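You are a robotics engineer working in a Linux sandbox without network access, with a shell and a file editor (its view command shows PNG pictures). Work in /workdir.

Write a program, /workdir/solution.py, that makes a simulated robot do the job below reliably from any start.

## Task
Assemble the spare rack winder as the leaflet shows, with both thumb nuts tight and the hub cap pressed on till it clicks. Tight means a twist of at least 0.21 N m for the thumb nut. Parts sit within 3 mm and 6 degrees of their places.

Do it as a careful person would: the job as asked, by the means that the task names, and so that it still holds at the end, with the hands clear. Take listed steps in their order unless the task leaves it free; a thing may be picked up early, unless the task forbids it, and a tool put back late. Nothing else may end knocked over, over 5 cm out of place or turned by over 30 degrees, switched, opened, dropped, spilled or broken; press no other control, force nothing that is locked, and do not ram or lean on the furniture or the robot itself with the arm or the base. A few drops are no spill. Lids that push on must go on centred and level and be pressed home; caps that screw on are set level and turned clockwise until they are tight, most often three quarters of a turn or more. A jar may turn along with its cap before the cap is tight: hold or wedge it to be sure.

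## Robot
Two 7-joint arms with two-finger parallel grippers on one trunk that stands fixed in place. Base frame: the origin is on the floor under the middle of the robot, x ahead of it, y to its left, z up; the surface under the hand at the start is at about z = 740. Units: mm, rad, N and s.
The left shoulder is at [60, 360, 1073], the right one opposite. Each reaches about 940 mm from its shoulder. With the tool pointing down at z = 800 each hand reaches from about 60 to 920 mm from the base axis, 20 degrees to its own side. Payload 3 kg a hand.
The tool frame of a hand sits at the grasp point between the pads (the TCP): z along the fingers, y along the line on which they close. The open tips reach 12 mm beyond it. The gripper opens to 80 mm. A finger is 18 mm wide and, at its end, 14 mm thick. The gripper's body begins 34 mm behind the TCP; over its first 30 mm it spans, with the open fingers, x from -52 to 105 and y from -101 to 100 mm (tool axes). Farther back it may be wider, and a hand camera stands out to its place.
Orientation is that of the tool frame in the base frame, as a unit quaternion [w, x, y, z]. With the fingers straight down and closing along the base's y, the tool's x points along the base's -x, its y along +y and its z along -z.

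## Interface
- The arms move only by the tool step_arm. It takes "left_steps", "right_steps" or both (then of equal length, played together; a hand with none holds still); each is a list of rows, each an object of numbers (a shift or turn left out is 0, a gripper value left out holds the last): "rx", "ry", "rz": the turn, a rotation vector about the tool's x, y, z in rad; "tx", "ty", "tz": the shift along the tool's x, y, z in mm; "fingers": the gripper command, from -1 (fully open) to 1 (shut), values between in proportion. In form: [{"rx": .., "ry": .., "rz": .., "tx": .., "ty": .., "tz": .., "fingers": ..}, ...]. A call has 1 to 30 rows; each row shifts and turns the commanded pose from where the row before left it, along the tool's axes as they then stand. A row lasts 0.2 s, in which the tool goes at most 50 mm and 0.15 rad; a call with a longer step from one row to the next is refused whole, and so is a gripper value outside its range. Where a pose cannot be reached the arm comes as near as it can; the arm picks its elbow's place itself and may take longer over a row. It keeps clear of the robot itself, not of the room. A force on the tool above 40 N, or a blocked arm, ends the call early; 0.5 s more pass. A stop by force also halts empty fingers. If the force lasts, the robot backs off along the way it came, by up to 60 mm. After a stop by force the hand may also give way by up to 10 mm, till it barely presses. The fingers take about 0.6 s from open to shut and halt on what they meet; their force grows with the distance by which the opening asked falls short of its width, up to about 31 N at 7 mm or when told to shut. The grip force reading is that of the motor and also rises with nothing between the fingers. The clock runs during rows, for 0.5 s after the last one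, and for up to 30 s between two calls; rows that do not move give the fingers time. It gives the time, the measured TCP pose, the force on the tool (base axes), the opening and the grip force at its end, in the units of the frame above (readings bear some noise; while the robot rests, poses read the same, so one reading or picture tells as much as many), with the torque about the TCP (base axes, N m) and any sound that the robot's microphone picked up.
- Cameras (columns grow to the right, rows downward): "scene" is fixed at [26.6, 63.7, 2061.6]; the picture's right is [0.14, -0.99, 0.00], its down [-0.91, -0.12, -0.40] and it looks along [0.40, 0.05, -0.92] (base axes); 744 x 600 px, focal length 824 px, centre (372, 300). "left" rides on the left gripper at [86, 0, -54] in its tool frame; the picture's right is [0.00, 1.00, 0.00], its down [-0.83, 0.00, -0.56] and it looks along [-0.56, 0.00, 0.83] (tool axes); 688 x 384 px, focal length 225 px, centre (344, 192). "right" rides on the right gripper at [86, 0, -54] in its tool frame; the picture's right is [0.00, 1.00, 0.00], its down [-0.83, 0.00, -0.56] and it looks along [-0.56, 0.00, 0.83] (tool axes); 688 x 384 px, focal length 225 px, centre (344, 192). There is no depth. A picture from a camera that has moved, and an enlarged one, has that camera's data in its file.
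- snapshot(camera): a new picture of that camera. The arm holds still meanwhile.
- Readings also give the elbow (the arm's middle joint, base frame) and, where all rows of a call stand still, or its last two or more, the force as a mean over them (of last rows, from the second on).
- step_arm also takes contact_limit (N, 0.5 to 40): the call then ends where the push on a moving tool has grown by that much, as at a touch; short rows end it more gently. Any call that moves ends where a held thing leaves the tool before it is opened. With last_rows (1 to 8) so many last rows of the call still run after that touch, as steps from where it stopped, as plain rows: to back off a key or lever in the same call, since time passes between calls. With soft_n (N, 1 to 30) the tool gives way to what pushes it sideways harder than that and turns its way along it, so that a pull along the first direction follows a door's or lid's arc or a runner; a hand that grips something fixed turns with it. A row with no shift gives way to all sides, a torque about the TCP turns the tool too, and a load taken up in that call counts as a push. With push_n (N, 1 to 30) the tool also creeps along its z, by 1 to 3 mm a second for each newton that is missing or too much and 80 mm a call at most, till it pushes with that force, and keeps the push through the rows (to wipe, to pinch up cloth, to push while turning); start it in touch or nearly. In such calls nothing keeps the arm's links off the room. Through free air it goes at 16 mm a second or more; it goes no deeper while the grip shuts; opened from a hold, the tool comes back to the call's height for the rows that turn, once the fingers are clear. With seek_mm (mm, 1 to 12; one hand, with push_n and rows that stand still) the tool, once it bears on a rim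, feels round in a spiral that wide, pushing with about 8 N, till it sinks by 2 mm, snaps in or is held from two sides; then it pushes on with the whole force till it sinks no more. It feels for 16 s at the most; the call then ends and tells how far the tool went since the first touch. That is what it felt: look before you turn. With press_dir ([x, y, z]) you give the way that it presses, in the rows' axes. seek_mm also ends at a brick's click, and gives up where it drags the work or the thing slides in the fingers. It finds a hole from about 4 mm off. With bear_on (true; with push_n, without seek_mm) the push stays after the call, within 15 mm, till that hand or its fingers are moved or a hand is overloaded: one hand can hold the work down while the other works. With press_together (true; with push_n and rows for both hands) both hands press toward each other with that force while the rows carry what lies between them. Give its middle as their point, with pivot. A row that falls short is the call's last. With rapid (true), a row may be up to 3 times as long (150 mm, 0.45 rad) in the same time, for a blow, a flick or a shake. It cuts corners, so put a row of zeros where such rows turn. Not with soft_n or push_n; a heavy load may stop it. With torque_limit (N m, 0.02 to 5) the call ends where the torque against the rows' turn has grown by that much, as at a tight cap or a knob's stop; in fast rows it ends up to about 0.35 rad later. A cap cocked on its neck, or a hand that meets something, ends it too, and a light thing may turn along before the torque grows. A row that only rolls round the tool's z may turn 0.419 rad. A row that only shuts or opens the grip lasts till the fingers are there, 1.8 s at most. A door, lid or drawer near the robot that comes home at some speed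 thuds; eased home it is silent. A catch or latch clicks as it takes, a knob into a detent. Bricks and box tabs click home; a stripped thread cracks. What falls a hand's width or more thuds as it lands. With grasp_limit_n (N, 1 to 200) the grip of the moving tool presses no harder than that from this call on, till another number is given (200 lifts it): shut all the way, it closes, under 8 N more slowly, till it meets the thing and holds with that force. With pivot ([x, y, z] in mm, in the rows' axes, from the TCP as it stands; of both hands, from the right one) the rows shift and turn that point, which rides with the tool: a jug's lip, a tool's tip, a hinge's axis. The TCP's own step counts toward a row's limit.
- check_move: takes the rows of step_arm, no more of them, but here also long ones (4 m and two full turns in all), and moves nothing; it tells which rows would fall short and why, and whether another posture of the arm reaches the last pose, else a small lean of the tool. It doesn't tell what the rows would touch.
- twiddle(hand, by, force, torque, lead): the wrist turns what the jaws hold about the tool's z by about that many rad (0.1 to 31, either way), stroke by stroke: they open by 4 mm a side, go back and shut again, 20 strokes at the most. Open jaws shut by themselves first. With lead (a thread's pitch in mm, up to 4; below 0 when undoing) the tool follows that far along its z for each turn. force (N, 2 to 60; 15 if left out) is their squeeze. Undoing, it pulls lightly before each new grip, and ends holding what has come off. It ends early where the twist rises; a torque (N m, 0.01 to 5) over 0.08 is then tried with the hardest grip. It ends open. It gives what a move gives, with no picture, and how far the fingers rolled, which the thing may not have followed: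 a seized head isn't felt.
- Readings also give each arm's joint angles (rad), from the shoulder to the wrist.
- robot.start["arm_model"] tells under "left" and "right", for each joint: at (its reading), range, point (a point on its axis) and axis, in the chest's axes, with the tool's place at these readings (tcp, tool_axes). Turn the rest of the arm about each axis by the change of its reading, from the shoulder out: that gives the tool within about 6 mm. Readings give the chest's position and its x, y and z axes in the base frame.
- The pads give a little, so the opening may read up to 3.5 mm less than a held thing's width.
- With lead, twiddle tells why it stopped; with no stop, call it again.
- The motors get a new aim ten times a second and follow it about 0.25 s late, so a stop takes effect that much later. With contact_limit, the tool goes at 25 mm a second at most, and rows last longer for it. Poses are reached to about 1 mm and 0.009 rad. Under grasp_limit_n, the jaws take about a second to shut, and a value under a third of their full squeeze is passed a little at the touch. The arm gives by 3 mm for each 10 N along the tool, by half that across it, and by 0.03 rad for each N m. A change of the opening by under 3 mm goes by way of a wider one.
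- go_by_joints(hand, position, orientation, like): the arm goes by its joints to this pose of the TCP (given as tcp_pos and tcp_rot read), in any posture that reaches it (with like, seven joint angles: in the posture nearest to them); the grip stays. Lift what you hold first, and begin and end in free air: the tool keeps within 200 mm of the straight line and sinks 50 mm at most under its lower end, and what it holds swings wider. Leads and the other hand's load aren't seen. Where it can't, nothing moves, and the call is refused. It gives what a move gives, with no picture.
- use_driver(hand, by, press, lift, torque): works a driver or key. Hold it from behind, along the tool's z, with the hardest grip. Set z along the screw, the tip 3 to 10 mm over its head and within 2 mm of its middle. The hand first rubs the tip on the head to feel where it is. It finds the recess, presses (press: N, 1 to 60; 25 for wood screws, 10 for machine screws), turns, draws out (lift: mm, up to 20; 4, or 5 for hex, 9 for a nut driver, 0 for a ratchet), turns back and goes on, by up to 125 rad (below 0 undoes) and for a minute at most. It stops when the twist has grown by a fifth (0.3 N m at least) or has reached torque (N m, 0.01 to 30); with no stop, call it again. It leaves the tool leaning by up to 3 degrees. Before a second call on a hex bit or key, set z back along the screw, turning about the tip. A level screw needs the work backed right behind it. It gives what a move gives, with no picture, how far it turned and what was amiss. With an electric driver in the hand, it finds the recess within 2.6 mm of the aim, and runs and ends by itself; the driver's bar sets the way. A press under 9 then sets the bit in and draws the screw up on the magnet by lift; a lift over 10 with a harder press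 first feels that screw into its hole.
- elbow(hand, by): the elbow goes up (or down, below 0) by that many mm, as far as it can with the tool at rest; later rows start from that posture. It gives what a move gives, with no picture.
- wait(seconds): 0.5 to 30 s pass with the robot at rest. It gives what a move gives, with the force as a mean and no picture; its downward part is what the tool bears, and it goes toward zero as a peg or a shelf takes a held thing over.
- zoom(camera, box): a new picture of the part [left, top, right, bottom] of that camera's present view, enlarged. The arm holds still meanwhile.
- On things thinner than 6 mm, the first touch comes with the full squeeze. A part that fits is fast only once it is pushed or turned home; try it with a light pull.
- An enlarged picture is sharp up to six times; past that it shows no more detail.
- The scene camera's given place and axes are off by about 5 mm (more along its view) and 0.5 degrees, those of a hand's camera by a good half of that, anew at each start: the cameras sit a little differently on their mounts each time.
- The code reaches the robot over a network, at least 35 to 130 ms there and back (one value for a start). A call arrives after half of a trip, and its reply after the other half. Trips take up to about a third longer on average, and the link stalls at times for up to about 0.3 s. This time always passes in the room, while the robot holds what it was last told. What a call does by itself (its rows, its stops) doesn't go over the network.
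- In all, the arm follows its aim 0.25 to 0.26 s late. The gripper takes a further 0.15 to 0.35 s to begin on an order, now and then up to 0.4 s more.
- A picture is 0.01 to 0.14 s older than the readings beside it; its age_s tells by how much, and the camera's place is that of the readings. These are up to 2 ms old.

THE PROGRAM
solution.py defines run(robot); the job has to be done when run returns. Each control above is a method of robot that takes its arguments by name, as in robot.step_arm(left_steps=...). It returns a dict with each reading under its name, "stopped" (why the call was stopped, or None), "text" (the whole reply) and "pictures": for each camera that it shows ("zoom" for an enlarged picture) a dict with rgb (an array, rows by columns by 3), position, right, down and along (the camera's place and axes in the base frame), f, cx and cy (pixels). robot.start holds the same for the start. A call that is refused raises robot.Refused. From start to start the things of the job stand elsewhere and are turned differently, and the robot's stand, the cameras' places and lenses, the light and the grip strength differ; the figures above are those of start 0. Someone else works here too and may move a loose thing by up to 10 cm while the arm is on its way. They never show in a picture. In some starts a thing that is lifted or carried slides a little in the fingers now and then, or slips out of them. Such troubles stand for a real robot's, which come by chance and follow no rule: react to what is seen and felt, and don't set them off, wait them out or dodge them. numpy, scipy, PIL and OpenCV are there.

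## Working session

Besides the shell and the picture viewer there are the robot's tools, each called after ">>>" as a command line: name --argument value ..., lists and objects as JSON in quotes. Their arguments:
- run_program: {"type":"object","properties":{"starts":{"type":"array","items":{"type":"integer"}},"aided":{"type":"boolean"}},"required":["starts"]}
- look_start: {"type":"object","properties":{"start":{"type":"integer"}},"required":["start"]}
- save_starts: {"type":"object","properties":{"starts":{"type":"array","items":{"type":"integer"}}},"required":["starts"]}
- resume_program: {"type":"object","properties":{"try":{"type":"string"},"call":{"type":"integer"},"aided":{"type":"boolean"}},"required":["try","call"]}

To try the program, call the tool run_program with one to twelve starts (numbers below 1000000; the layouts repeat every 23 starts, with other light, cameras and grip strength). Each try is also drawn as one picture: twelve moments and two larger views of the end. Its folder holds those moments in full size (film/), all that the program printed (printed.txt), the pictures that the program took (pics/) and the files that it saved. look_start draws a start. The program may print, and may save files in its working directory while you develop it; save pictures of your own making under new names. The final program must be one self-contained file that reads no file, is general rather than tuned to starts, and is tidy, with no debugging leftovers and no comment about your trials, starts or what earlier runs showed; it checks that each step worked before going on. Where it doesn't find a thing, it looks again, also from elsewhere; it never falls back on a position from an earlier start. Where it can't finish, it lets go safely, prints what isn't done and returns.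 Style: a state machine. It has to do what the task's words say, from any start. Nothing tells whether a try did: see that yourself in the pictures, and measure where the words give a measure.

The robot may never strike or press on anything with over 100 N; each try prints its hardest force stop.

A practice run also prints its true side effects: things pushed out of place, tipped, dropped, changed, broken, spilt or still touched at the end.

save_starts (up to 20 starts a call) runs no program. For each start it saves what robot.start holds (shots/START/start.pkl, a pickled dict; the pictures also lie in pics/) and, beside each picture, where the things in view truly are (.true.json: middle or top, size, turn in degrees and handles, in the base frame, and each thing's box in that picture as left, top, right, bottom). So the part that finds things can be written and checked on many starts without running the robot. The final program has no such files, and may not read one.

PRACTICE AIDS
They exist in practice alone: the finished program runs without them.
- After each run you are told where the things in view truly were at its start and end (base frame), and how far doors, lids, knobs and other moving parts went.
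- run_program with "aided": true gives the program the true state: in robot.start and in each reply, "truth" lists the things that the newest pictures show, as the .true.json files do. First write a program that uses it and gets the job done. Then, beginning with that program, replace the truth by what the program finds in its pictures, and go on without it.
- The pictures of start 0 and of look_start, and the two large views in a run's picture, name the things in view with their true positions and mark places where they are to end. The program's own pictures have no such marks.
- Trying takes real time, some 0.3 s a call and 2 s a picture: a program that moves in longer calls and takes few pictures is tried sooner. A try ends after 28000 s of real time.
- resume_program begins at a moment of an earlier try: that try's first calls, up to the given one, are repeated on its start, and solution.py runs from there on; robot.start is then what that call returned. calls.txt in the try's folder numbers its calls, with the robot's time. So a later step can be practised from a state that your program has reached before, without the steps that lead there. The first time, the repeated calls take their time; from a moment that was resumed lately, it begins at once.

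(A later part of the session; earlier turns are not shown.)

```bash
cd /workdir && sed -n 240,385p old/src_028/j_job.py; diff old/src_028/j_job.py src/j_job.py; diff old/src_028/f_chart.py src/f_chart.py; sed -n '/^# The shut fingers/,$p' src/h_plan.py
```

```text
        near = [hand_down((min(x - 110, 520), y, 945), pitch=25)] * 3
        far = [hand_down((x + 50, y, 935))] * 3
        views = []
        for arm in self.arms_in_turn():
            own = [self.snapshot_from(shift(y=arm.side * out) @ tool)
                   for tool, out in zip(far + near, (110, 340, 560, 560, 340, 110))]
            arm.camera.learn_wood(own)
            views += own
        for view in views:
            view.blockers += bench.winder()[1:]
        scan, wanted = Scan(views), [step.kind for step in set(AGENDA) - set(bench.mounted)]
        taken = scan.furniture & ~footprint(PLATE, bench.plate, 30) | out_of_reach()
        for shape, where in bench.winder()[1:] * (again % 2 == 0) + [thing.body for thing in self.refuted]:
            taken |= footprint(shape, where)
        self.refuted = self.refuted[-2:] * (again % 3 != 2)
        bench.loose = recognise(wanted, scan, taken, bench.loose)
        bench.adopt(scan)
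        self.surveyed = len(bench.loose) == len(wanted) or again > 0
        return State.CHOOSE

    def relocate(self):
        """Looks for the wall plate from higher up and from both sides, since it does not show where it was."""
        bench, arm, views = self.bench, self.arm, []
        arm.rise(TABLE + 200 - arm.tool[2, 3])
        middle = arm.tool if self.holding else hand_down(bench.plate[:3, 3] + (-90, 0, 220))
        for sideways in (-70, 70):
            tool = pose(sideways * unit(middle[:3, 1] * (1, 1, 0))) @ middle
            held = [(self.step.kind.plain, self.grip.held)] if self.holding else []
            views.append(self.snapshot_from(tool, held))
        where, _ = follow_plate(bench.plate, views, span=120)
        for view in views:
            view.blockers += [(step.kind.plain, where @ place) for step, place in bench.mounted.items()]
        where, match = follow_plate(where, views)
        if match < 0.3 and self.visits[State.RELOCATE] % 3:
            return State.RELOCATE
        if match < 0.3:
            raise Trouble("the wall plate does not show")
        bench.plate, self.relocated = where, True
        bench.clear(PLATE, where, 10)
        return State.CARRY if self.holding else State.CHOOSE

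    # Fetching a part

    def choose(self):
        """Picks the part for the step, after moving away any other that it would put out of reach."""
        bench, step = self.bench, self.step
        if step in bench.mounted:
            return State.CHECK
        things = [thing for thing in bench.loose if thing.kind is step.kind]
        things = things or [thing for thing in bench.loose
                            if thing.kind in LOOK_ALIKES.get(step.kind, ()) and not thing.examined]
        if not (things and self.surveyed):
            return State.SURVEY
        self.thing = max(things, key=lambda thing: step.preference(bench.plate, thing))
        for body in step.bodies(bench.plate):
            for thing in self.movable_near(apply(body[1], body[0].centre)):
                level = straightened(thing, 15)
                later = hardship(self.arms, level, bench, [thing, self.thing], [body])
                harder = later > 100 and hardship(self.arms, level, bench, [thing]) < min(later - 40, 200)
                if harder or is_under(thing, [body]):
                    return self.run_errand(thing)
        return State.INSPECT

    def inspect(self):
        """Looks closely at the chosen thing from two sides, or from three when in doubt."""
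        bench, thing, guess, views = self.bench, self.thing, self.thing, []
        margin = 30 if thing.kind.long else 16
        self.handier_arm(thing.centre)
        for slant in (20, 45, 35):
            views.append(self.view_of(guess.body, margin, slant, views, bench.screens(thing)))
            if len(views) > 1:
                seen = likeliest(examine(kind, guess, bench.floor[cells(guess.centre)], views)
                                 for kind in LOOK_ALIKES.get(thing.kind, [thing.kind]))
                framed = np.linalg.norm(seen.centre - guess.centre) < margin
                if seen.likeness < 0.35 or seen.likeness > 0.7 and framed:
                    break
                guess = seen if seen.likeness > 0.45 else thing
        bench.loose.remove(thing)
        if seen.likeness < 0.5:
            print(f"The {thing.kind.name} is not where it seemed to be.")
            self.refuted.append(thing)
            return State.SURVEY
        self.thing = straightened(seen, 6)
        if seen.kind is self.step.kind and self.step.offset(bench.plate, self.thing.where) < 3:
            bench.mounted[self.step] = inverse(bench.plate) @ self.thing.where
            return State.CHECK
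        bench.loose.append(self.thing)
        bench.clear(*self.thing.body, 10)
        return State.PLAN if seen.kind is self.step.kind else State.CHOOSE

    def plan(self):
        """Finds the cheapest grasp and placing that the robot says it can reach."""
        bench, thing, options, failed = self.bench, self.thing, [], []
        if len(self.shunned) >= 3:
            return State.MAKE_ROOM
        chart = bench.chart()
        if not is_under(thing, bench.winder()[1:]):
            options = grasps(self.arms, thing, chart, bench.chart(without=[thing]), self.shunned)
        options = options or sliding_grasps(self.arms, thing, bench.ground, bench.bodies([thing]), self.shunned)
        for _, grasp, placing in plans(self.arms, thing, self.handiest(options), self.step, bench) if options else ():
            if len(failed) > 15:
                break
            if any(arm is grasp.arm and max(turn_between(a, grasp.tool), turn_between(b, placing.tool)) < 25
                   for arm, a, b in failed):
                continue
            arm = self.use(grasp.arm)
            if arm.can_follow(self.way(arm.tool, grasp.tool, grasp.opening, chart)
                              + self.way(grasp.tool, placing.tool, grasp.opening, chart)):
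                self.grip, thing.where = grasp, grasp.tool @ grasp.held
                return State.GRASP
            failed.append((arm, grasp.tool, placing.tool))
        return State.MAKE_ROOM

    def make_room(self):
        """For a part that can't be gripped: moves a loose neighbour away, or else pushes it with the shut fingers."""
        bench, thing, chart = self.bench, self.thing, self.bench.chart()
        self.shunned = []
        now = min(hardship(self.arms, thing, bench, [thing]), 200)
        for other in self.movable_near(thing.centre):
            if (hardship(self.arms, thing, bench, [thing, other]) < now - 40
                    and hardship(self.arms, straightened(other, 15), bench, [other]) < 150):
                return self.run_errand(other)
        for nudge in nudges(self.arms, thing, bench, self.pushed)[:8]:
            arm = self.use(nudge.arm)
            if arm.can_follow(self.way(arm.tool, nudge.tool, 0, chart) + [pose(nudge.way) @ nudge.tool]):
                break
        else:
            bench.clear(*thing.body, 25)
            raise Stuck(f"there is no way to take the {thing.kind.name}")
        self.hover(nudge.tool, 0)
        if self.glance().likeness < 0.15 and self.visits[State.MAKE_ROOM] % 3:
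            print(f"The {thing.kind.name} does not show under the hand.")
            return State.INSPECT
        print(f"The {thing.kind.name} is pushed to where it can be gripped.")
        direction = unit(nudge.way)
        self.pushed.append(direction)
        if self.come_down(nudge.tool, 4):
            if nudge.gap:
                arm.go(pose(nudge.way) @ arm.tool, stride=5, contact_limit=6)
            else:
                arm.drag(nudge.way)
            gone = (arm.tool - nudge.tool)[:3, 3] @ direction
            thing.where = pose(max(gone - nudge.gap, 0) * direction) @ thing.where
            arm.go(pose(-min(gone, nudge.gap) * direction) @ arm.tool)
        self.withdraw(0)
        return State.INSPECT
43c43,44
<             weary = sum(self.visits.values()) > PATIENCE or self.visits[State.SURVEY] > 10
---
>             setbacks = max(self.visits[State.SURVEY], self.visits[State.RECOVER])
>             weary = sum(self.visits.values()) > PATIENCE or setbacks > 10
374c375
<         direction = unit(nudge.way)
---
>         direction = unit(nudge.move)
377,383c378,384
<             if nudge.gap:
<                 arm.go(pose(nudge.way) @ arm.tool, stride=5, contact_limit=6)
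<             else:
<                 arm.drag(nudge.way)
<             gone = (arm.tool - nudge.tool)[:3, 3] @ direction
<             thing.where = pose(max(gone - nudge.gap, 0) * direction) @ thing.where
<             arm.go(pose(-min(gone, nudge.gap) * direction) @ arm.tool)
---
>             self.way_out = arm.tool
>             touched = arm.go(pose(nudge.way) @ arm.tool, stride=5, contact_limit=6)
>             gone = np.linalg.norm((arm.tool - self.way_out)[:2, 3])
>             if not (nudge.gap or touched):
>                 arm.drag(nudge.move)
>             if nudge.gap or not touched:
>                 thing.where = pose(max(gone - nudge.gap, 0) * direction) @ thing.where
62c62,66
<         self.grown = {margin: cv2.dilate(self.heights, disc(margin)) for margin in (2, 5, 14)}
---
>         self.grown = {margin: cv2.dilate(self.heights, disc(margin)) for margin in (0, 2, 5, 14)}
> 
>     def depths(self, points, margin):
>         """How far each point lies under the surface."""
>         return self.grown[margin][cells(points)] - points[..., 2]
65c69
<         return (self.grown[margin][cells(points)] - points[..., 2]).max(-1)
---
>         return self.depths(points, margin).max(-1)
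94c98
<         floor, depths = ground.copy(), np.full(MAP_SIZE, -2 * TABLE, np.float32)
---
>         floor, undersides = ground.copy(), np.full(MAP_SIZE, -2 * TABLE, np.float32)
100c104
<                     stamp(depths, solid, np.diag([1, 1, -1, 1]) @ where)
---
>                     stamp(undersides, solid, np.diag([1, 1, -1, 1]) @ where)
102c106
<         self.ceiling = -cv2.dilate(depths, disc(4)) - 3
---
>         self.ceiling = -cv2.dilate(undersides, disc(4)) - 3
104c108
<     def overlap(self, points, margin):
---
>     def depths(self, points, margin):
106c110
<         return (np.where(z < self.ceiling[at], self.floors[margin][at], self.grown[margin][at]) - z).max(-1)
---
>         return np.where(z < self.ceiling[at], self.floors[margin][at], self.grown[margin][at]) - z
# The shut fingers come down at `tool`, and go along `way` and back. On the way out they push the thing after
# a `gap`. With no gap they pass over it instead, and drag it by its top on the way back. Either moves it by `move`.
Nudge = namedtuple("Nudge", "cost arm tool way gap move")
NUDGING_HANDS = np.array([swing(EZ, turn(EZ, side)[:3, :3] @ turn(EY, lean)[:3, 2]) @ hand_down((0, 0, 0), yaw)
                          for lean in (0, 16, 28, 40, 48) for side in range(0, 360, 30 if lean else 360)
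                          for yaw in range(0, 360, 30)])


def leeway(thing, direction, cavern):
    """How far, up to 70 mm, a thing can slide before it runs into something."""
    lengths = np.arange(0, 71, 5)
    points = apply(thing.where, thing.kind.plain.sample) + lengths[:, None, None] * direction
    buried = np.clip(cavern.depths(points, 0) - 2, 0, 20).mean(1)
    return lengths[np.maximum.accumulate(buried) < buried[0] + 0.4][-1]


def contacts(thing, direction, room, tips):
    """(cost, gap, length, tool positions) to push a thing from behind or drag it, for hands with those tips."""
    kind, across, lowest = thing.kind, np.cross(EZ, direction), tips[..., 2].min(1)
    points, axis = apply(thing.where, kind.plain.points) - thing.centre, thing.where[:3, 2]
    ends, middles = (np.array([tip[tip[:, 2] < low + band].mean(0) for tip, low in zip(tips, lowest)])
                     for band in (1, 10))
    for aside in (0, -10, 10):
        lane = points[np.abs(points @ across - aside) < 14]
        bottom, top = lane[:, 2].min(), lane[:, 2].max()
        for height in np.arange(bottom + 3, top - 2.5, 4)[:6]:
            rear = (lane[lane[:, 2] > height - 1] @ direction).min()
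            front = np.where(tips[..., 2] - lowest[:, None] <= top - height, tips @ direction, -np.inf).max(1)
            touching = np.column_stack([rear - front, aside - middles @ across, height - lowest])
            for gap in (5, 25):
                cost = 0.5 * (height - bottom + gap) + 2 * abs(aside)
                yield cost, gap, room, (touching - gap * EX) @ np.array([direction, across, EZ])
    level = kind.flat and abs(axis[2]) > 0.97
    rolls = kind.round and abs(axis[2]) < 0.97 and abs(axis @ across) > 0.6 * abs(axis @ direction)
    if level or not (rolls or kind.long):
        crown = points[points[:, 2] > points[:, 2].max() - 1]
        offsets = (np.outer((0, -30, 30, -60, 60), thing.where[:3, 0]) if kind.long
                   else np.outer((0, 0.35), np.ptp(crown @ direction) * direction))
        for offset in offsets:
            spot = (crown.mean(0) * (EZ if level else 1) + offset) + 2.5 * EZ
            yield (25 if level else 120) + np.linalg.norm(offset) / 2, 0, room if level else min(room, 30), spot - ends


def pushes(arm, thing, direction, room, charts):
    """The best way for an arm to move a thing in a direction, as far as it can, as a list of one or none."""
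    chart, around, cavern = charts
    handy = (arm.strain(pose(thing.centre) @ NUDGING_HANDS) < np.inf) & (np.abs(NUDGING_HANDS[:, 2, 1]) < 0.45)
    hands, fingers, best = NUDGING_HANDS[handy], finger_points(0), []

    def in_the_open(tools):
        tools = tools[around.under_fingers(tools, fingers, TIGHT) <= 0]
        return tools[chart.under_hand(arm, tools, TIGHT) <= 0]

    def rating(nudge):
        return nudge.cost + room - np.linalg.norm(nudge.move)

    options = sorted(contacts(thing, direction, room, carried(hands, fingers)), key=by_cost) if len(hands) else []
    for extra, gap, most, positions in options:
        if best and rating(best[0]) < extra + 15:
            break
        tools = hands.copy()
        tools[:, :3, 3] = thing.centre + positions
        tools = in_the_open(tools) if gap else tools
        for length in np.linspace(-gap, most, (gap + most) // 8 + 2):
            way = (gap + length) * direction
            along = pose(way) @ tools
            tools = tools[(cavern.lift(arm, along, fingers, TIGHT) <= 0) & (arm.strain(along) < np.inf)]
            if not len(tools):
                break
            starts, way = (tools, way) if gap else (in_the_open(pose(way) @ tools), -way)
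            if length >= 14 and len(starts):
                cost = extra + 30 * np.abs(starts[:, 2, 1]) + (arm.strain(starts) + arm.strain(pose(way) @ starts)) / 2
                nudge = Nudge(cost.min(), arm, starts[cost.argmin()], way, gap, length * direction)
                best = [min(best + [nudge], key=rating)]
    return best


def nudges(arms, thing, bench, tried):
    """Ways to push a thing to where it is easier to take, cheapest first; `tried` are earlier directions."""
    cavern, found = Cavern(bench.ground, bench.bodies([thing])), []
    charts = bench.chart(), bench.chart(without=[thing]), cavern
    aim = (bench.free_spots(arms, charts[0]) + [bench.plate[:3, 3] - 150 * EX])[0]
    clutter = cv2.GaussianBlur(cavern.grown[14] - TABLE, (0, 0), 30 / CELL)
    for direction in turns(EZ, range(0, 360, 30))[:, :3, 0]:
        room = leeway(thing, direction, cavern)
        for nudge in [nudge for arm in arms if room >= 15 for nudge in pushes(arm, thing, direction, room, charts)]:
            there = Thing(thing.kind, pose(nudge.move) @ thing.where)
            cost = min(hardship(arms, there, bench, without=[thing]), 200) + 3 * clutter[cells(there.centre)]
            cost += 0.4 * np.linalg.norm(there.centre - aim) + 30 * sum(way @ direction > 0.8 for way in tried)
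            found.append(nudge._replace(cost=nudge.cost + cost))
    return sorted(found, key=by_cost)
```

View /workdir/runs/029_start329/film.png

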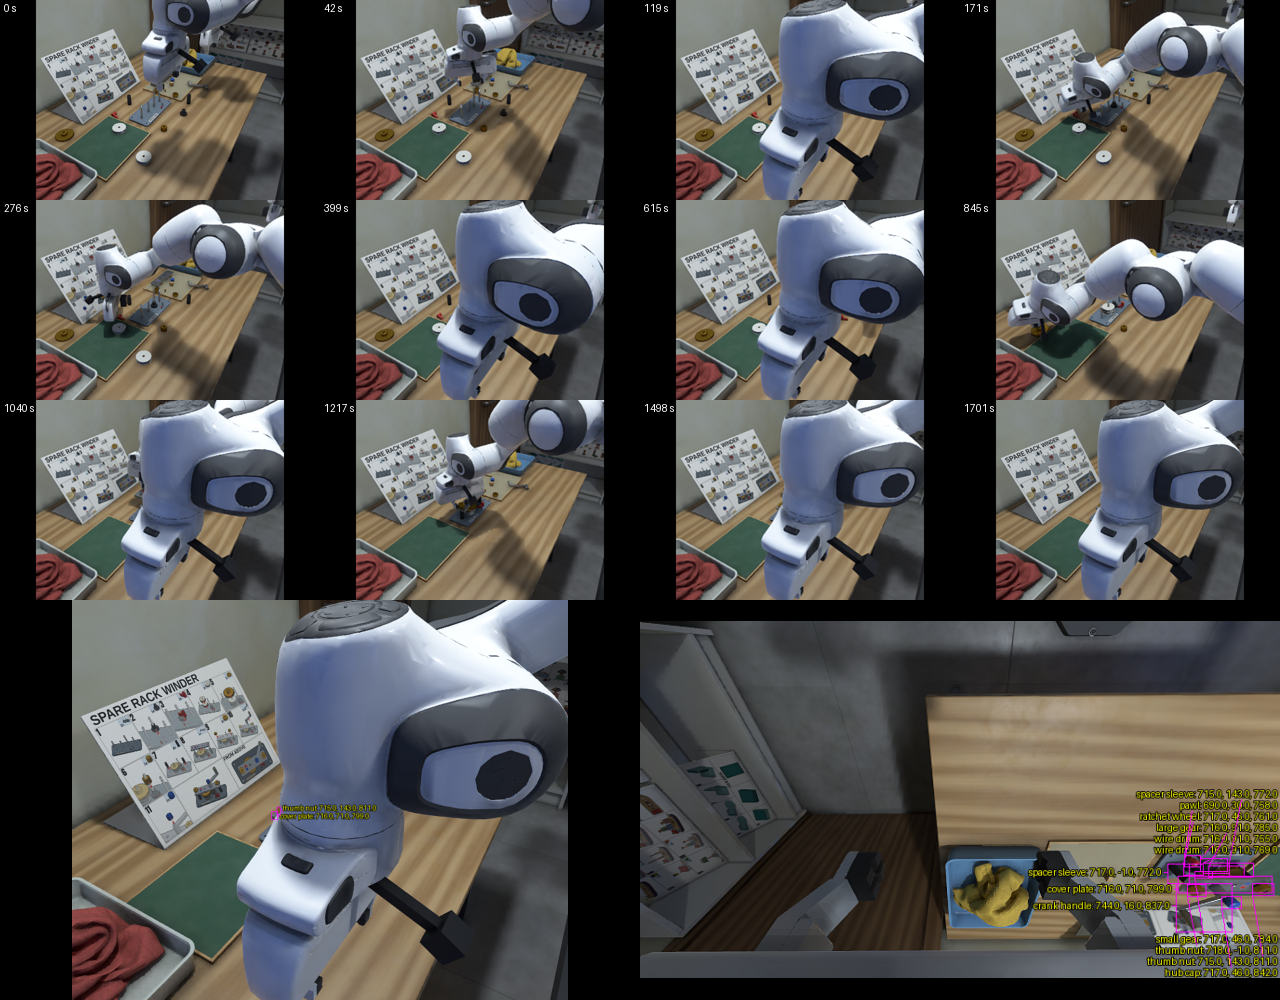

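```bash
cd /workdir && cat hook_n.py; cat z_dev.py; cat mk.py; cat src/b_parts.py
```

```text
D.rng = None; D.cap = 3000; D.dropped = {}; D.force = False
_align = Job.align
def _drop_align(job):
    arm, step, bench = job.arm, job.step, job.bench
    if D.rng is None: D.rng = np.random.default_rng(int(abs(arm.link.robot.start["left_tcp_pos"][0] * 10 + arm.link.robot.start["right_tcp_pos"][1] * 1000)))
    most = {K_PAWL: 4, K_DRUM: int(step.seat < 10), K_SMALL: 1, K_SLEEVE: int(step.post == "left stud"), K_NUT: 2}.get(step.kind, 0)
    if D.dropped.get(step, 0) >= most: return _align(job)
    D.dropped[step] = D.dropped.get(step, 0) + 1
    xy = {K_PAWL: [(-46, 0), (-46, 0), (50, 0)], K_DRUM: [(-46, 32), (-46, -32)], K_SMALL: [(0, -44), (50, 10), (5, 42)], K_SLEEVE: [(-20, 47), (50, 12)], K_NUT: [(-60, -37), (10, -37), (50, 37)]}[step.kind]
    xy = np.array(xy[D.rng.integers(len(xy))]) + D.rng.uniform(-2, 2, 2)
    centre = apply(arm.tool @ job.grip.held, step.kind.shape.centre); chart = bench.chart()
    goal = apply(bench.plate, np.r_[xy, 25])
    tools = [pose(goal - centre) @ about(centre, turn(EY, a)) @ arm.tool for a in ((-40, -25, 0) if step.kind in (K_PAWL, K_SLEEVE, K_SMALL) else (0,))]
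    tool = next((t for t in tools if arm.strain(t) < np.inf), tools[-1])
    tool = raised(tool, max(0, chart.lift(arm, tool, arm.outline(arm.opening + 9), TIGHT) + 2))
    arm.travel(tool, chart)
    arm.grip(arm.opening + 9)
    log("    TESTDROP", step.kind.name, "at", apply(inverse(bench.plate) @ arm.tool @ job.grip.held, step.kind.shape.centre))
    arm.rise(40); arm.grip(0); D.force = True
    raise Trouble("test drop")
Job.align = _drop_align
_nudges = nudges
def nudges(arms, thing, bench, tried):
    N = _nudges(arms, thing, bench, tried)
    if D.force: N = [n for n in N if not n.gap and (thing.kind.flat or abs(thing.where[2, 2]) < 0.9)] or N
    D.force = False
    log("    NUDGE", thing.kind.name, "tilt %.0f" % tilt_of(thing.where[:3, 2]), "at", apply(inverse(bench.plate), thing.centre), len(N), *(["gap", N[0].gap, "lean %.0f" % tilt_of(-N[0].tool[:3, 2]), "to", apply(inverse(bench.plate), thing.centre + N[0].move)] if N else []))
    return N
def hook(job, state):
    if state is State.PLAN: log("    LIES", job.thing.kind.name, "tilt %.0f" % tilt_of(job.thing.where[:3, 2]), "at", apply(inverse(job.bench.plate), job.thing.centre))
    if state is State.PLAN and D.force:
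        if (np.abs(apply(inverse(job.bench.plate), job.thing.centre)[:2]) < (110, 55)).all(): return State.MAKE_ROOM
        D.force = False
    if state is State.ADVANCE: D.force = False
    if state is State.SCREW: return State.FINISH
D.hook = hook
_print = print
def print(*a):
    if any(k in str(a[0]) for k in ("test drop", "slipped out", "left the tool", "is pushed")): log("  >>", *a)
    else: _print(*a)


# ===== development harness (not part of the final program) =====
import io, os, pickle, time, traceback, zlib, base64, builtins
np.set_printoptions(precision=1, suppress=True, linewidth=200)
class D: calls = 0; pics = 0; job = None; cases = []; n = 0; out = None; t0 = time.time()
def log(*a):
    if D.out is None: D.out = open("log.txt", "w")
    builtins.print(*a, file=D.out); D.out.flush()
def print(*a): log("  >>", *a); builtins.print(*a) if not str(a[0]).startswith(("In place", "Not done")) else None
def show(W): return "%s t%s y%.1f" % (W[:3, 3], np.degrees(W[:2, 2]) if W[2, 2] > 0.95 else "%.0f" % tilt_of(W[:3, 2]), heading(W[:3, 0]))
def hand(a, T): return "%s tilt%.0f tw%.0f st%.0f" % (T[:3, 3].round(), tilt_of(-T[:3, 2]), a.twist(T), a.stretch(T))
def named():
    g = {k: v for k, v in globals().items() if isinstance(v, (Kind, Shape))}
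    g.update({"step%d" % i: s for i, s in enumerate(AGENDA)}); g.update({k + ".plain": v.plain for k, v in list(g.items()) if isinstance(v, Kind) and v.plain is not v.shape})
    g.update({"post%d" % i: s for i, s in enumerate(POST_SHAPES)})
    g.update({"hold.%s.%d" % (k.name, i): h for k, hs in HOLDS.items() for i, h in enumerate(hs)})
    g.update({"state." + s.name: s for s in State}); g.update({"cls." + c.__name__: c for c in (Job, Arm, Bench, Thing, Camera, View, Grasp, Placing, Hold, Trouble, Stuck, Errand)})
    return g
class P(pickle.Pickler):
    def persistent_id(self, o):
        if isinstance(o, Link): return "link"
        return self.ids.get(id(o))
    def reducer_override(self, o):
        if isinstance(o, View): return object.__new__, (View,), {k: ({} if k == "cache" else v) for k, v in o.__dict__.items() if k != "rgb"}
        return NotImplemented
def dumps(o):
    f = io.BytesIO(); p = P(f, 2); p.ids = {id(v): k for k, v in named().items()}; p.dump(o); return zlib.compress(f.getvalue())
def loads(b, link=None):
    u = pickle.Unpickler(io.BytesIO(zlib.decompress(b))); g = named(); g["link"] = link; u.persistent_load = g.__getitem__; return u.load()
def case(name, **d): D.cases.append((D.n, name, dumps(d)))
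def wrap_(owner, name, after):
    old = owner[name] if isinstance(owner, dict) else getattr(owner, name)
    def new(*a, **k):
        t = time.process_time(); r = old(*a, **k); after(r, time.process_time() - t, *a, **k); return r
    owner.__setitem__(name, new) if isinstance(owner, dict) else setattr(owner, name, new)
def install():
    G = globals()
    def called(r, t, link, control, **k):
        D.calls += 1
        D.pics = D.calls
        if control == "step_arm" and D.state is State.TIGHTEN: D.tz.append("%.2f" % D.job.arm.read("wrist_torque")[2])
        if control == "check_move" and "every row is in reach" not in r: log("    check_move:", r["text"][:260].replace("\n", " | "))
        if r.get("stopped"): log("    stop:", str(r["stopped"])[:110], D.job.arm.tool[:3, 3], D.job.arm.read("force"))
        for l in r.get("text", "").split("\n"):
            if l.startswith("heard") or "seek" in l or "felt" in l or "short" in l and control != "check_move": log("    ~", l[:200])
    wrap_(Link, "call", called)
    wrap_(View, "__init__", lambda r, t, v, *a: setattr(v, "n", D.pics))
    def f(r, t, where, views, span=5): log("    plate p%d" % views[0].n, "moved", (r[0] - where)[:2, 3], "yaw %.2f" % heading(r[0][:3, 0]), "m%.2f" % r[1]); case("plate", where=where, views=views, result=r)
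    wrap_(G, "follow_plate", f)
    def f(r, t, thing, view): log("    loose p%d" % view.n, (r.where - thing.where)[:2, 3], "L%.2f" % r.likeness); case("loose", thing=thing, views=[view], result=r)
    wrap_(G, "follow_loose", f)
    def f(r, t, kind, grasp, view):
        views = [view]
        h = inverse(view.tool) @ r.where
        log("    held p%d" % view.n, "d", (h - grasp.held)[:3, 3], "r", np.degrees(to_rotvec(h @ inverse(grasp.held))), "L%.2f op%.1f %.1fs" % (r.likeness, grasp.arm.opening, t)); case("held", kind=kind, grasp=grasp, views=views, result=r)
    wrap_(G, "follow_held", f)
    def f(r, t, step, plate, views): log("    mounted p%d" % views[-1].n, show(inverse(plate) @ r.where), "L%.2f %.1fs" % (r.likeness, t)); case("mounted", step=step, plate=plate, views=views, result=r)
    wrap_(G, "follow_mounted", f)
    def f(r, t, kind, guess, floor, views): log("    examine p%d" % views[-1].n, kind.name, show(r.where), "off %.1f L%.2f %.1fs" % (np.linalg.norm(r.centre - guess.centre), r.likeness, t)); case("examine", kind=kind, guess=guess, floor=floor, views=views, result=r)
    wrap_(G, "examine", f)
    def f(r, t, wanted, scan, taken, known):
        miss = list(wanted); [miss.remove(x.kind) for x in r]
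        log("    found %.0fs" % t, ", ".join("%s %s t%.0f %.2f" % (x.kind.name.split()[-1], x.centre[:2].round().astype(int), tilt_of(x.where[:3, 2]), x.likeness) for x in r), "MISSING", [k.name for k in miss]); case("survey", wanted=wanted, views=scan.views, taken=taken, known=known, result=r)
    wrap_(G, "recognise", f)
    def f(r, t, shape, where, views, reaches): log("    calib", show(r), ["%.2f" % agreement(PLATE, r, [v]) for v in views], [a.camera.mount[:3, 3] for a in D.job.arms])
    wrap_(G, "calibrate", f)
    old_settle = Arm.settle
    def settle(arm, goal):
        c = D.calls; old_settle(arm, goal); log("    settle %d" % (D.calls - c), (goal - arm.tool)[:3, 3], "%.1f" % turn_between(goal, arm.tool))
    Arm.settle = settle
    old = Job.perform
    def perform(job, state):
        D.job = job; D.n += 1
        if state in (State.CHOOSE, State.INSPECT, State.PLAN, State.GRASP, State.CARRY, State.CHECK, State.SURVEY, State.SCREW, State.ALIGN):
            open("ck%03d_%d.bin" % (D.n, D.calls), "wb").write(dumps((job, state)))
        log("%d %s [%s] call %d t=%.0f real %.0f" % (D.n, state.name, job.agenda[0] if job.agenda else "", D.calls, job.link.now["clock"], time.time() - D.t0))
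        if time.time() - D.t0 > D.cap: print("CUT by dev cap"); return State.DONE
        if D.hook: state = D.hook(job, state) or state
        D.state = state; D.tz = []
        nxt = old(job, state); a = job.arm
        if nxt is State.RECOVER and job.trouble is not None and not isinstance(job.trouble, Trouble): log("".join(traceback.format_exception(job.trouble)))
        if D.tz: log("    Tz", *D.tz)
        if state is State.PLAN and nxt is State.GRASP: g = job.grip; log("    grasp", a.name, "c%.0f lean%d op%.0f h%d" % (g.cost, g.lean, g.opening, HOLDS[job.thing.kind].index(g.hold)), hand(a, g.tool), g.entry if g.entry.any() else "")
        if state is State.CARRY and nxt in (State.ALIGN, State.SET_DOWN): p = job.placing; log("    placing c%.0f" % p.cost, hand(a, p.tool), "part", show(p.tool @ job.grip.held))
        if state is State.INSERT: log("    at", show(inverse(job.bench.plate) @ a.tool @ job.grip.held), "F", a.read("force"))
        if state in (State.TIGHTEN, State.PRESS): log("    F", a.read("force"), "Tz %.2f" % a.read("wrist_torque")[2], "fastened", job.step in job.fastened)
        return nxt
    Job.perform = perform
D.hook = None; D.cap = 4200
def run(robot):
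    install()
    try:
        if RESUME:
            link = Link(robot); D.n, D.calls, blob = RESUME[robot.start["clock"]]; job, state = loads(base64.b64decode(blob), link); job.run(state)
        else:
            Job(robot).run()
    except Exception:
        log(traceback.format_exc()); builtins.print(traceback.format_exc()[-900:])
    finally:
        pickle.dump(D.cases, open("cases.pkl", "wb"))
        builtins.print("end: left", len(D.job.agenda), "states", D.n, "calls", D.calls, "real %.0f" % (time.time() - D.t0), "cpu %.0f" % time.process_time())
"""python mk.py final | dev [hook.py] [checkpoint files...]"""
import sys,glob,base64,re,os
parts=[open(f).read().rstrip('\n') for f in sorted(glob.glob('/workdir/src/*.py'))]
s='\n\n\n'.join(parts)+'\n'
if sys.argv[1]=='dev':
    s+=open('/workdir/z_dev.py').read()
    ck=[a for a in sys.argv[2:] if a.endswith('.bin')]
    for a in sys.argv[2:]:
        if a.endswith('.py'): s+=open(a).read()
    if ck:
        s+='class _R(dict):\n    def __missing__(self,k): return self[min(self,key=lambda t:abs(t-k))]\nRESUME=_R()\n'
        for c in ck:
            n=int(re.search(r'ck(\d+)_',c).group(1)); L=[l for l in open(os.path.dirname(c)+'/log.txt') if l.startswith('%d '%n)][0]
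            s+='RESUME[%s]=%r\n'%(re.search(r't=(\d+)',L).group(1),(n-1,int(re.search(r'call (\d+)',L).group(1)),base64.b64encode(open(c,'rb').read()).decode())); print(L)
    else: s+='RESUME=None\n'
open('/workdir/solution.py','w').write(s); compile(s,'solution.py','exec')
# --------------------------------------------------------------------------
# The winder. Each part has its origin under its bore, with z up the bore.
# --------------------------------------------------------------------------

TABLE = 740.0
PLATE_TOP = 8.0
# Posts on the wall plate: x, y, radius, height of the tip.
POSTS = {"left stud": (-72, 0, 3.9, 76.5), "axle": (-20, 0, 3.9, 65.2), "shaft": (25, 0, 3.9, 104),
         "right stud": (72, 0, 3.9, 76.5), "pin": (50, -30, 2.6, 29), "stop": (31, -36.4, 3, 19)}


def box(x0, x1, y0, y1, z0, z1):
    return prism(oblong(x0, x1, y0, y1), z0, z1)


def bore(radius, height, x=0.0):
    return [(circle(radius, (x, 0), 24), 0, -1), (circle(radius, (x, 0), 24), height, 1)]


def wheel(teeth, profile, height):
    return prism(toothed(teeth, profile), 0, height, core=circle(min(r for _, r in profile)))


PLATE = Shape(
    [prism(oblong(-104.7, 104.7, -49.9, 49.9, 12), 1.5, PLATE_TOP)]
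    + [lathe((r, PLATE_TOP), (r, top - 1), (r - 1, top), centre=(x, y)) for x, y, r, top in POSTS.values()],
    [(circle(2.5, (92 * a, 37 * b), 18), PLATE_TOP, 1) for a in (-1, 1) for b in (-1, 1)]
    + [(oblong(-75.2, -15, -47, -34.7), PLATE_TOP, 1)], spacing=2)
POST_SHAPES = [Shape([post], spacing=50) for post in PLATE.solids[1:]]
RATCHET = Shape([wheel(12, [(0, 16), (0.06, 12.6)], 10), rod(7.9, 10, 26)], bore(4.4, 26), spacing=0.8)
PAWL = Shape([rod(6.95, 0, 19.8), prism([(4, -4.8), (27.7, -1.9), (24.2, 2.5), (4, 5.1)], 0.5, 8.8)],
             bore(3.3, 19.8), spacing=0.8)
DRUM = Shape([rod(27, 0.3, 1.8), rod(26.2, 1.8, 12), rod(27, 12, 13.7)], bore(4.4, 13.7))
LARGE_GEAR = Shape([wheel(44, [(-0.34, 32), (-0.1, 35.3), (0.1, 35.3), (0.34, 32)], 7.8), rod(12, 7.8, 18)],
                   bore(4.3, 18), spacing=1.5)
SMALL_GEAR = Shape([wheel(14, [(-0.32, 9.9), (-0.11, 12.8), (0.11, 12.8), (0.32, 9.9)], 20)], bore(4.4, 20))
SLEEVE = Shape([rod(8.9, 0, 47.3)], bore(4.5, 47.3))
ARROWS = [(np.array([(-55, 2.4 * s), (-35, 2.4 * s), (-45, 14.3 * s)]), 7.9, 1) for s in (1, -1)]
COVER = Shape([box(-86, 86, -22, 22, 0, 7.9)],
              [ring for x in (-72, -20, 25, 72) for ring in bore(4.9, 7.9, x)] + ARROWS)
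NUT = Shape([rod(8, 0, 5), rod(13.55, 5, 15)], bore(4.2, 15), spacing=0.8)
CRANK = Shape([rod(10, 0, 30), prism([(6.5, -7.5), (85.7, -5.8), (85.7, 5.8), (6.5, 7.5)], 22, 30),
               lathe((5.4, 30), (8.1, 33.5), (9, 37), (9, 66.5), (8.3, 68.7), (6.5, 70), centre=(80, 0))],
              bore(4.4, 30))
CAP = Shape([lathe((10.4, 0), (10.4, 12.8), (6.3, 15), (1, 16))], bore(4.4, 16)[:1], spacing=0.8)

# One finger, from the face of its pad outward along y.
FINGER = Shape([box(-9.5, 9.5, -0.5, 15, -10, 12.5), box(-11, 11, 11, 27, -40, -21),
                Solid((oblong(-11, 11, 15, 27), -27), (oblong(-9.5, 9.5, 8, 15), -10))], spacing=50)


PALM = Shape([Solid((oblong(-30, 30, -102, 102), -66), (oblong(-19, 19, -102, 102), -34))], spacing=50)


def hand_parts(tool, opening):
    return [(PALM, tool)] + [(FINGER, tool @ turn(EZ, a) @ shift(0, opening / 2, 0)) for a in (0, 180)]
```

```bash
cd /workdir && for s in 299 301 305 308; do echo "== $s"; grep -E "TESTDROP|NUDGE|LIES|stop:|grasp |did not|not where|no way|In place" runs/030_start$s/log.txt | cut -c1-130 | sed 's/stopped in row//; s/the push on the tool//' | head -60; done
```

```text
== 299
    LIES ratchet wheel tilt 0 at [-155.1 -133.7   13. ]
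    grasp right c0 lean0 op32 h0 [484. 225. 764.] tilt0 tw-21 st642 
  >> In place: ratchet wheel on the shaft.
    LIES pawl tilt 0 at [ 2.8 92.5  9.9]
    grasp left c36 lean18 op30 h0 [708.  56. 764.] tilt18 tw-83 st600 
    TESTDROP pawl at [54.7  2.3 92.1]
    LIES pawl tilt 90 at [49.4 23.6 13.6]
    NUDGE pawl tilt 90 at [49.4 23.6 13.6] 7 gap 0 lean 40 to [64.4 49.6 13.6]
    LIES pawl tilt 90 at [58.4 40.1 13.2]
    grasp right c91 lean-54 op23 h0 [653.  -3. 764.] tilt36 tw-130 st618 
    stop:  6 (right hand): the force on the tool changed by as much as was asked; the commanded pose now l [407.2 -1
    LIES pawl tilt 0 at [  69.1 -209.8   10.5]
    grasp right c21 lean18 op30 h0 [402.  -9. 764.] tilt18 tw80 st382 
    TESTDROP pawl at [-45.1   1.3  68.2]
    LIES pawl tilt 0 at [-56.8  11.3  18.8]
    NUDGE pawl tilt 0 at [-56.8  11.3  18.8] 14 gap 5 lean 28 to [-36.8 -23.3  18.8]
    LIES pawl tilt 180 at [-39.1 -18.7  18.1]
    NUDGE pawl tilt 180 at [-39.1 -18.7  18.1] 20 gap 5 lean 48 to [-39.1 -88.7  18.1]
    LIES pawl tilt 0 at [-42.4 -12.3  18.4]
    NUDGE pawl tilt 0 at [-42.4 -12.3  18.4] 20 gap 5 lean 48 to [-42.3 -82.3  18.4]
    LIES pawl tilt 0 at [-40.9  -5.3  18.2]
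    grasp right c46 lean36 op30 h0 [602. 103. 771.] tilt36 tw73 st581 
    TESTDROP pawl at [50.2  0.4 90.2]
    LIES pawl tilt 89 at [110.3 -37.2  10.6]
    grasp left c87 lean-96 op36 h1 [585. -34. 765.] tilt20 tw-38 st586 
    LIES pawl tilt 91 at [-107.6 -184.4    5.1]
    grasp left c65 lean78 op30 h0 [437. 193. 755.] tilt13 tw3 st313 
    stop:  7 (left hand): the force on the tool changed by as much as was asked; the commanded pose now li [437.3 18
    stop:  3 (left hand): the held thing left the tool; the commanded pose is now the measured one [435.6 188.5 773.
    LIES pawl tilt 89 at [-103.7 -183.9    5.3]
    grasp right c59 lean-42 op30 h0 [438. 187. 758.] tilt47 tw9 st681 
    TESTDROP pawl at [50.2 -1.6 77.9]
    LIES pawl tilt 0 at [47.8  1.3 18.8]
    NUDGE pawl tilt 0 at [47.8  1.3 18.8] 7 gap 5 lean 28 to [63.  -7.4 18.8]
    LIES pawl tilt 0 at [62.8  4.2 18.4]
    NUDGE pawl tilt 0 at [62.8  4.2 18.4] 5 gap 5 lean 28 to [41.1 -8.3 18.4]
    LIES pawl tilt 0 at [46.8 -0.6 18.3]
    NUDGE pawl tilt 0 at [46.8 -0.6 18.3] 4 gap 5 lean 28 to [ 55.5 -15.8  18.3]
    LIES pawl tilt 180 at [ 50.3 -14.8  18.5]
    NUDGE pawl tilt 180 at [ 50.3 -14.8  18.5] 14 gap 5 lean 40 to [37.3 -7.3 18.5]
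    LIES pawl tilt 91 at [41.3 -2.2 11.8]
    NUDGE pawl tilt 91 at [41.3 -2.2 11.8] 0
  >> make_room: there is no way to take the pawl
    LIES pawl tilt 0 at [48.1  0.4 18.3]
    NUDGE pawl tilt 0 at [48.1  0.4 18.3] 4 gap 0 lean 40 to [ 48.1 -29.6  18.3]
    LIES pawl tilt 93 at [ 40.  -20.9  13.1]
    NUDGE pawl tilt 93 at [ 40.  -20.9  13.1] 4 gap 0 lean 28 to [ 25.  -46.9  13.1]
  >> The pawl is not where it seemed to be.
    LIES pawl tilt 91 at [ 38.1 -27.4  13.2]
    LIES spacer sleeve tilt 0 at [  90.6 -118.2   24.2]
    grasp right c0 lean0 op34 h0 [499. -21. 784.] tilt0 tw-12 st473 
    LIES pawl tilt 91 at [ 38.2 -27.   13.1]
    grasp right c99 lean-126 op36 h1 [580.  28. 765.] tilt25 tw-67 st505 
    stop:  3 (right hand): the force on the tool changed by as much as was asked; the commanded pose now l [578.5  2
  >> The fingers did not close on the pawl.
    LIES pawl tilt 90 at [ 38.2 -27.4  13.5]
    grasp left c130 lean-126 op36 h1 [579.  28. 764.] tilt25 tw103 st496 
    stop:  23 (left hand): the force on the tool passed its limit at 43 N (the readings are from after the [580.4  2
    LIES pawl tilt 91 at [ 38.6 -27.   13.1]
    NUDGE pawl tilt 91 at [ 38.6 -27.   13.1] 18 gap 0 lean 28 to [ 38.6 -57.   13.1]
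== 301
    LIES ratchet wheel tilt 0 at [-141.    34.1   22.4]
    grasp left c0 lean0 op32 h0 [652. 111. 773.] tilt0 tw-97 st560 
  >> In place: ratchet wheel on the shaft.
    LIES pawl tilt 0 at [ 48.  -98.2  10.3]
    grasp left c25 lean24 op30 h0 [525. -87. 764.] tilt24 tw-31 st582 
    stop:  22 (left hand): the held thing left the tool; the commanded pose is now the measured one [604.9   9.8 818
    LIES pawl tilt 89 at [-57.  -22.7  12.8]
    NUDGE pawl tilt 89 at [-57.  -22.7  12.8] 24 gap 5 lean 48 to [-56.9 -92.7  12.8]
    LIES pawl tilt 92 at [-57.2 -22.4  13.6]
    NUDGE pawl tilt 92 at [-57.2 -22.4  13.6] 22 gap 5 lean 48 to [-57.1 -92.4  13.6]
    LIES pawl tilt 92 at [-56.9 -22.6  13.6]
    NUDGE pawl tilt 92 at [-56.9 -22.6  13.6] 24 gap 5 lean 48 to [-56.8 -92.6  13.6]
    stop:  7 (left hand): the force on the tool changed by as much as was asked; the commanded pose now li [590.8  1
    LIES pawl tilt 92 at [-57.9 -32.3  13.7]
    grasp right c118 lean144 op29 h1 [582.  40. 765.] tilt43 tw15 st655 
    stop:  6 (right hand): the force on the tool changed by as much as was asked; the commanded pose now l [450.9 -1
    LIES pawl tilt 89 at [  -1.8 -167.9    6.2]
    grasp right c52 lean-48 op30 h0 [463. -20. 756.] tilt41 tw-87 st558 
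    stop:  6 (right hand): the force on the tool changed by as much as was asked; the commanded pose now l [463.9   
    LIES pawl tilt 0 at [ -28.8 -149.4   10.2]
    grasp right c21 lean18 op30 h0 [469.  10. 764.] tilt18 tw-62 st537 
    stop:  8 (right hand): the held thing left the tool; the commanded pose is now the measured one [588.9 -67.  882
    LIES pawl tilt 90 at [  4.4 -22.1  13.6]
    NUDGE pawl tilt 90 at [  4.4 -22.1  13.6] 14 gap 5 lean 28 to [ 65.  -57.2  13.6]
  >> The pawl is not where it seemed to be.
    LIES pawl tilt 90 at [  4.1 -21.9  13.3]
    NUDGE pawl tilt 90 at [  4.1 -21.9  13.3] 14 gap 5 lean 28 to [ 64.7 -57.   13.3]
  >> The pawl is not where it seemed to be.
    LIES pawl tilt 89 at [  4.  -21.8  13.3]
    NUDGE pawl tilt 89 at [  4.  -21.8  13.3] 14 gap 5 lean 28 to [ 64.6 -56.9  13.3]
  >> The pawl is not where it seemed to be.
    LIES pawl tilt 89 at [  3.8 -21.9  12.8]
    NUDGE pawl tilt 89 at [  3.8 -21.9  12.8] 14 gap 5 lean 28 to [ 64.4 -57.   12.8]
  >> The pawl is not where it seemed to be.
    LIES pawl tilt 90 at [  3.7 -21.9  13.1]
    NUDGE pawl tilt 90 at [  3.7 -21.9  13.1] 14 gap 5 lean 28 to [ 64.2 -57.   13.1]
  >> The pawl is not where it seemed to be.
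    LIES pawl tilt 89 at [  4.  -21.8  13. ]
    NUDGE pawl tilt 89 at [  4.  -21.8  13. ] 14 gap 0 lean 40 to [-11.  -47.8  13. ]
  >> The pawl is not where it seemed to be.
    LIES pawl tilt 89 at [  3.4 -23.1  13.2]
    NUDGE pawl tilt 89 at [  3.4 -23.1  13.2] 14 gap 5 lean 48 to [-57.3 -58.   13.2]
  >> The pawl is not where it seemed to be.
    LIES pawl tilt 91 at [  3.9 -23.   13.2]
    NUDGE pawl tilt 91 at [  3.9 -23.   13.2] 14 gap 5 lean 16 to [-66.1 -22.9  13.2]
  >> The pawl is not where it seemed to be.
    LIES pawl tilt 89 at [  4.7 -23.   13.3]
    NUDGE pawl tilt 89 at [  4.7 -23.   13.3] 14 gap 5 lean 16 to [-65.3 -22.9  13.3]
    stop:  5 (left hand): the force on the tool changed by as much as was asked; the commanded pose now li [595.3   
  >> The pawl is not where it seemed to be.
== 305
    LIES ratchet wheel tilt 0 at [-254.3  178.6   12.9]
    grasp left c9 lean-12 op32 h0 [845. 375. 766.] tilt12 tw38 st665 
  >> In place: ratchet wheel on the shaft.
    LIES pawl tilt 0 at [ -7.7 142.9  10. ]
    grasp left c31 lean30 op30 h0 [813. 116. 763.] tilt30 tw-65 st676 
    TESTDROP pawl at [48.3  0.4 79.4]
    LIES pawl tilt 90 at [ 49.1 -25.9  13.5]
    NUDGE pawl tilt 90 at [ 49.1 -25.9  13.5] 6 gap 0 lean 48 to [ 64.  -51.9  13.5]
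  >> The pawl is not where it seemed to be.
    LIES pawl tilt 91 at [ 50.2 -22.8  13.4]
    NUDGE pawl tilt 91 at [ 50.2 -22.8  13.4] 10 gap 0 lean 48 to [ 50.1 -52.8  13.4]
  >> The pawl is not where it seemed to be.
    LIES pawl tilt 92 at [ 55.3 -14.9  13.4]
    NUDGE pawl tilt 92 at [ 55.3 -14.9  13.4] 10 gap 0 lean 48 to [ 81.2 -30.   13.4]
    LIES pawl tilt 90 at [ 63.2 -19.3  24.6]
    NUDGE pawl tilt 90 at [ 63.2 -19.3  24.6] 12 gap 5 lean 40 to [133.2 -19.5  24.6]
  >> The pawl is not where it seemed to be.
    LIES pawl tilt 90 at [ 54.6 -14.6  12.9]
    NUDGE pawl tilt 90 at [ 54.6 -14.6  12.9] 10 gap 0 lean 48 to [ 54.6 -44.6  12.9]
  >> The pawl is not where it seemed to be.
    LIES pawl tilt 91 at [ 53.9 -16.2  13.4]
    NUDGE pawl tilt 91 at [ 53.9 -16.2  13.4] 10 gap 0 lean 40 to [ 53.8 -46.2  13.4]
  >> The pawl is not where it seemed to be.
    LIES pawl tilt 91 at [ 53.4 -16.4  13.4]
    NUDGE pawl tilt 91 at [ 53.4 -16.4  13.4] 10 gap 25 lean 28 to [46.2 -3.8 13.4]
    stop:  9 (right hand): the force on the tool changed by as much as was asked; the commanded pose now l [626.9  5
    LIES pawl tilt 92 at [50.4 -6.8 13.3]
    NUDGE pawl tilt 92 at [50.4 -6.8 13.3] 6 gap 5 lean 28 to [37.5  0.7 13.3]
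    LIES pawl tilt 92 at [42.4  0.3 13.4]
    NUDGE pawl tilt 92 at [42.4  0.3 13.4] 0
  >> make_room: there is no way to take the pawl
    LIES pawl tilt 92 at [42.6  0.4 12.9]
    NUDGE pawl tilt 92 at [42.6  0.4 12.9] 0
  >> make_room: there is no way to take the pawl
    LIES pawl tilt 91 at [42.7  0.4 13.1]
    NUDGE pawl tilt 91 at [42.7  0.4 13.1] 0
  >> make_room: there is no way to take the pawl
    LIES pawl tilt 92 at [42.6  0.3 12.8]
    NUDGE pawl tilt 92 at [42.6  0.3 12.8] 0
  >> make_room: there is no way to take the pawl
    LIES pawl tilt 91 at [42.4  0.2 13.5]
    NUDGE pawl tilt 91 at [42.4  0.2 13.5] 0
  >> make_room: there is no way to take the pawl
    LIES pawl tilt 92 at [42.5  0.2 13.1]
    NUDGE pawl tilt 92 at [42.5  0.2 13.1] 0
  >> make_room: there is no way to take the pawl
    LIES pawl tilt 92 at [42.6 -0.2 13.5]
    NUDGE pawl tilt 92 at [42.6 -0.2 13.5] 2 gap 0 lean 48 to [ 68.6 -15.3  13.5]
    LIES pawl tilt 90 at [ 59.2 -14.3   8.9]
    NUDGE pawl tilt 90 at [ 59.2 -14.3   8.9] 4 gap 5 lean 28 to [ 44.  -23.    8.9]
    stop:  6 (left hand): the force on the tool changed by as much as was asked; the commanded pose now li [655.7  3
    LIES pawl tilt 89 at [ 57.  -12.5   6.3]
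    NUDGE pawl tilt 89 at [ 57.  -12.5   6.3] 4 gap 0 lean 48 to [ 31.  -27.4   6.3]
    stop:  6 (left hand): the force on the tool changed by as much as was asked; the commanded pose now li [648.5  7
    LIES pawl tilt 93 at [56.6 -9.7  4.9]
    NUDGE pawl tilt 93 at [56.6 -9.7  4.9] 4 gap 0 lean 48 to [ 71.5 -35.7   4.9]
    LIES pawl tilt 95 at [ 57.7 -22.9  25.5]
    NUDGE pawl tilt 95 at [ 57.7 -22.9  25.5] 20 gap 5 lean 28 to [118.4  12.   25.5]
    stop:  7 (left hand): the force on the tool changed by as much as was asked; the commanded pose now li [622.8  7
    stop:  7 (left hand): the force on the tool changed by as much as was asked; the commanded pose now li [635.9  5
== 308
    LIES ratchet wheel tilt 0 at [-58.8 110.9  13.6]
    grasp left c28 lean18 op32 h0 [827.  29. 766.] tilt18 tw-99 st707 
  >> In place: ratchet wheel on the shaft.
    LIES pawl tilt 0 at [-220.3   73.4   19.3]
    grasp left c32 lean18 op30 h0 [782. 197. 773.] tilt18 tw145 st646 
    TESTDROP pawl at [-45.6  -0.7  72.4]
    LIES pawl tilt 0 at [-57.1  11.3  17.9]
    NUDGE pawl tilt 0 at [-57.1  11.3  17.9] 12 gap 5 lean 40 to [-65.9  26.5  17.9]
    LIES pawl tilt 0 at [-58.4  19.7  18.1]
    NUDGE pawl tilt 0 at [-58.4  19.7  18.1] 20 gap 5 lean 16 to [-128.4   19.7   18.1]
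  >> The pawl is not where it seemed to be.
    LIES pawl tilt 0 at [-80.4  13.5  18.6]
    NUDGE pawl tilt 0 at [-80.4  13.5  18.6] 12 gap 5 lean 28 to [-45.4  74.2  18.6]
    stop:  12 (left hand): the force on the tool changed by as much as was asked; the commanded pose now l [750.9  5
    LIES pawl tilt 0 at [-64.8  42.3  18.5]
    grasp left c31 lean0 op30 h0 [760.  25. 773.] tilt0 tw78 st693 
    stop:  6 (left hand): the force on the tool changed by as much as was asked; the commanded pose now li [488.3 -1
    LIES pawl tilt 0 at [ -29.5 -228.2   10.5]
    grasp left c21 lean18 op30 h0 [486. -11. 764.] tilt18 tw-76 st456 
    TESTDROP pawl at [-48.   -2.9  67.2]
    LIES pawl tilt 0 at [-58.5   9.9  18.3]
    NUDGE pawl tilt 0 at [-58.5   9.9  18.3] 10 gap 5 lean 28 to [-41.2  -0.1  18.3]
    LIES pawl tilt 180 at [-37.7  11.7  17.8]
    NUDGE pawl tilt 180 at [-37.7  11.7  17.8] 13 gap 5 lean 16 to [-50.7   4.2  17.8]
    LIES pawl tilt 0 at [-57.    8.8  18.5]
    NUDGE pawl tilt 0 at [-57.    8.8  18.5] 11 gap 5 lean 28 to [-44.    1.3  18.5]
    LIES pawl tilt 0 at [-36.5   8.6  17.8]
    NUDGE pawl tilt 0 at [-36.5   8.6  17.8] 5 gap 5 lean 40 to [-27.7  23.7  17.8]
  >> The pawl is not where it seemed to be.
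    LIES pawl tilt 90 at [-61.2   3.3  13.7]
    grasp left c131 lean-48 op36 h1 [723.  35. 764.] tilt50 tw116 st707 
    LIES pawl tilt 92 at [ -30.1 -214.4    4.8]
    grasp left c51 lean78 op30 h0 [494.  13. 755.] tilt14 tw-14 st456 
    stop:  6 (left hand): the force on the tool changed by as much as was asked; the commanded pose now li [478.4  -
    LIES pawl tilt 0 at [ -25.3 -229.4   10.4]
    grasp right c17 lean18 op30 h0 [478.   0. 762.] tilt18 tw19 st500 
    TESTDROP pawl at [-47.3  -2.4  73.5]
    LIES pawl tilt 0 at [-55.8  11.5  18.7]
    NUDGE pawl tilt 0 at [-55.8  11.5  18.7] 10 gap 5 lean 28 to [-42.8   4.   18.7]
    LIES pawl tilt 0 at [-38.2  11.9  18.1]
    NUDGE pawl tilt 0 at [-38.2  11.9  18.1] 10 gap 0 lean 48 to [-38.2 -18.1  18.1]
  >> The pawl is not where it seemed to be.
    LIES pawl tilt 0 at [-58.7  11.1  18.4]
    NUDGE pawl tilt 0 at [-58.7  11.1  18.4] 8 gap 5 lean 28 to [-41.4   1.1  18.4]
    LIES pawl tilt 0 at [-37.7   7.8  18.1]
    NUDGE pawl tilt 0 at [-37.7   7.8  18.1] 7 gap 5 lean 40 to [-29.   23.   18.1]
    stop:  6 (right hand): the force on the tool changed by as much as was asked; the commanded pose now l [713.   1
    LIES pawl tilt 180 at [-36.1  13.   18. ]
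    NUDGE pawl tilt 180 at [-36.1  13.   18. ] 10 gap 5 lean 16 to [-49.1   5.5  18. ]
    LIES pawl tilt 0 at [-55.8  14.7  18.6]
    NUDGE pawl tilt 0 at [-55.8  14.7  18.6] 13 gap 5 lean 28 to [-47.1  -0.4  18.6]
    LIES pawl tilt 0 at [-54.    5.4  18.4]
    NUDGE pawl tilt 0 at [-54.    5.4  18.4] 9 gap 5 lean 48 to [-62.7  20.5  18.4]
    LIES pawl tilt 0 at [-55.2  14.6  18.6]
    NUDGE pawl tilt 0 at [-55.2  14.6  18.6] 13 gap 0 lean 0 to [-70.2  40.5  18.6]
    LIES pawl tilt 0 at [-63.2  33.2  18.3]
    grasp left c42 lean6 op30 h0 [750.  23. 772.] tilt6 tw74 st705 
    LIES pawl tilt 0 at [ -31.5 -227.4   10.5]
    grasp left c21 lean18 op30 h0 [486.  -8. 764.] tilt18 tw-79 st453 
    TESTDROP pawl at [51.4 -0.4 91.5]
```

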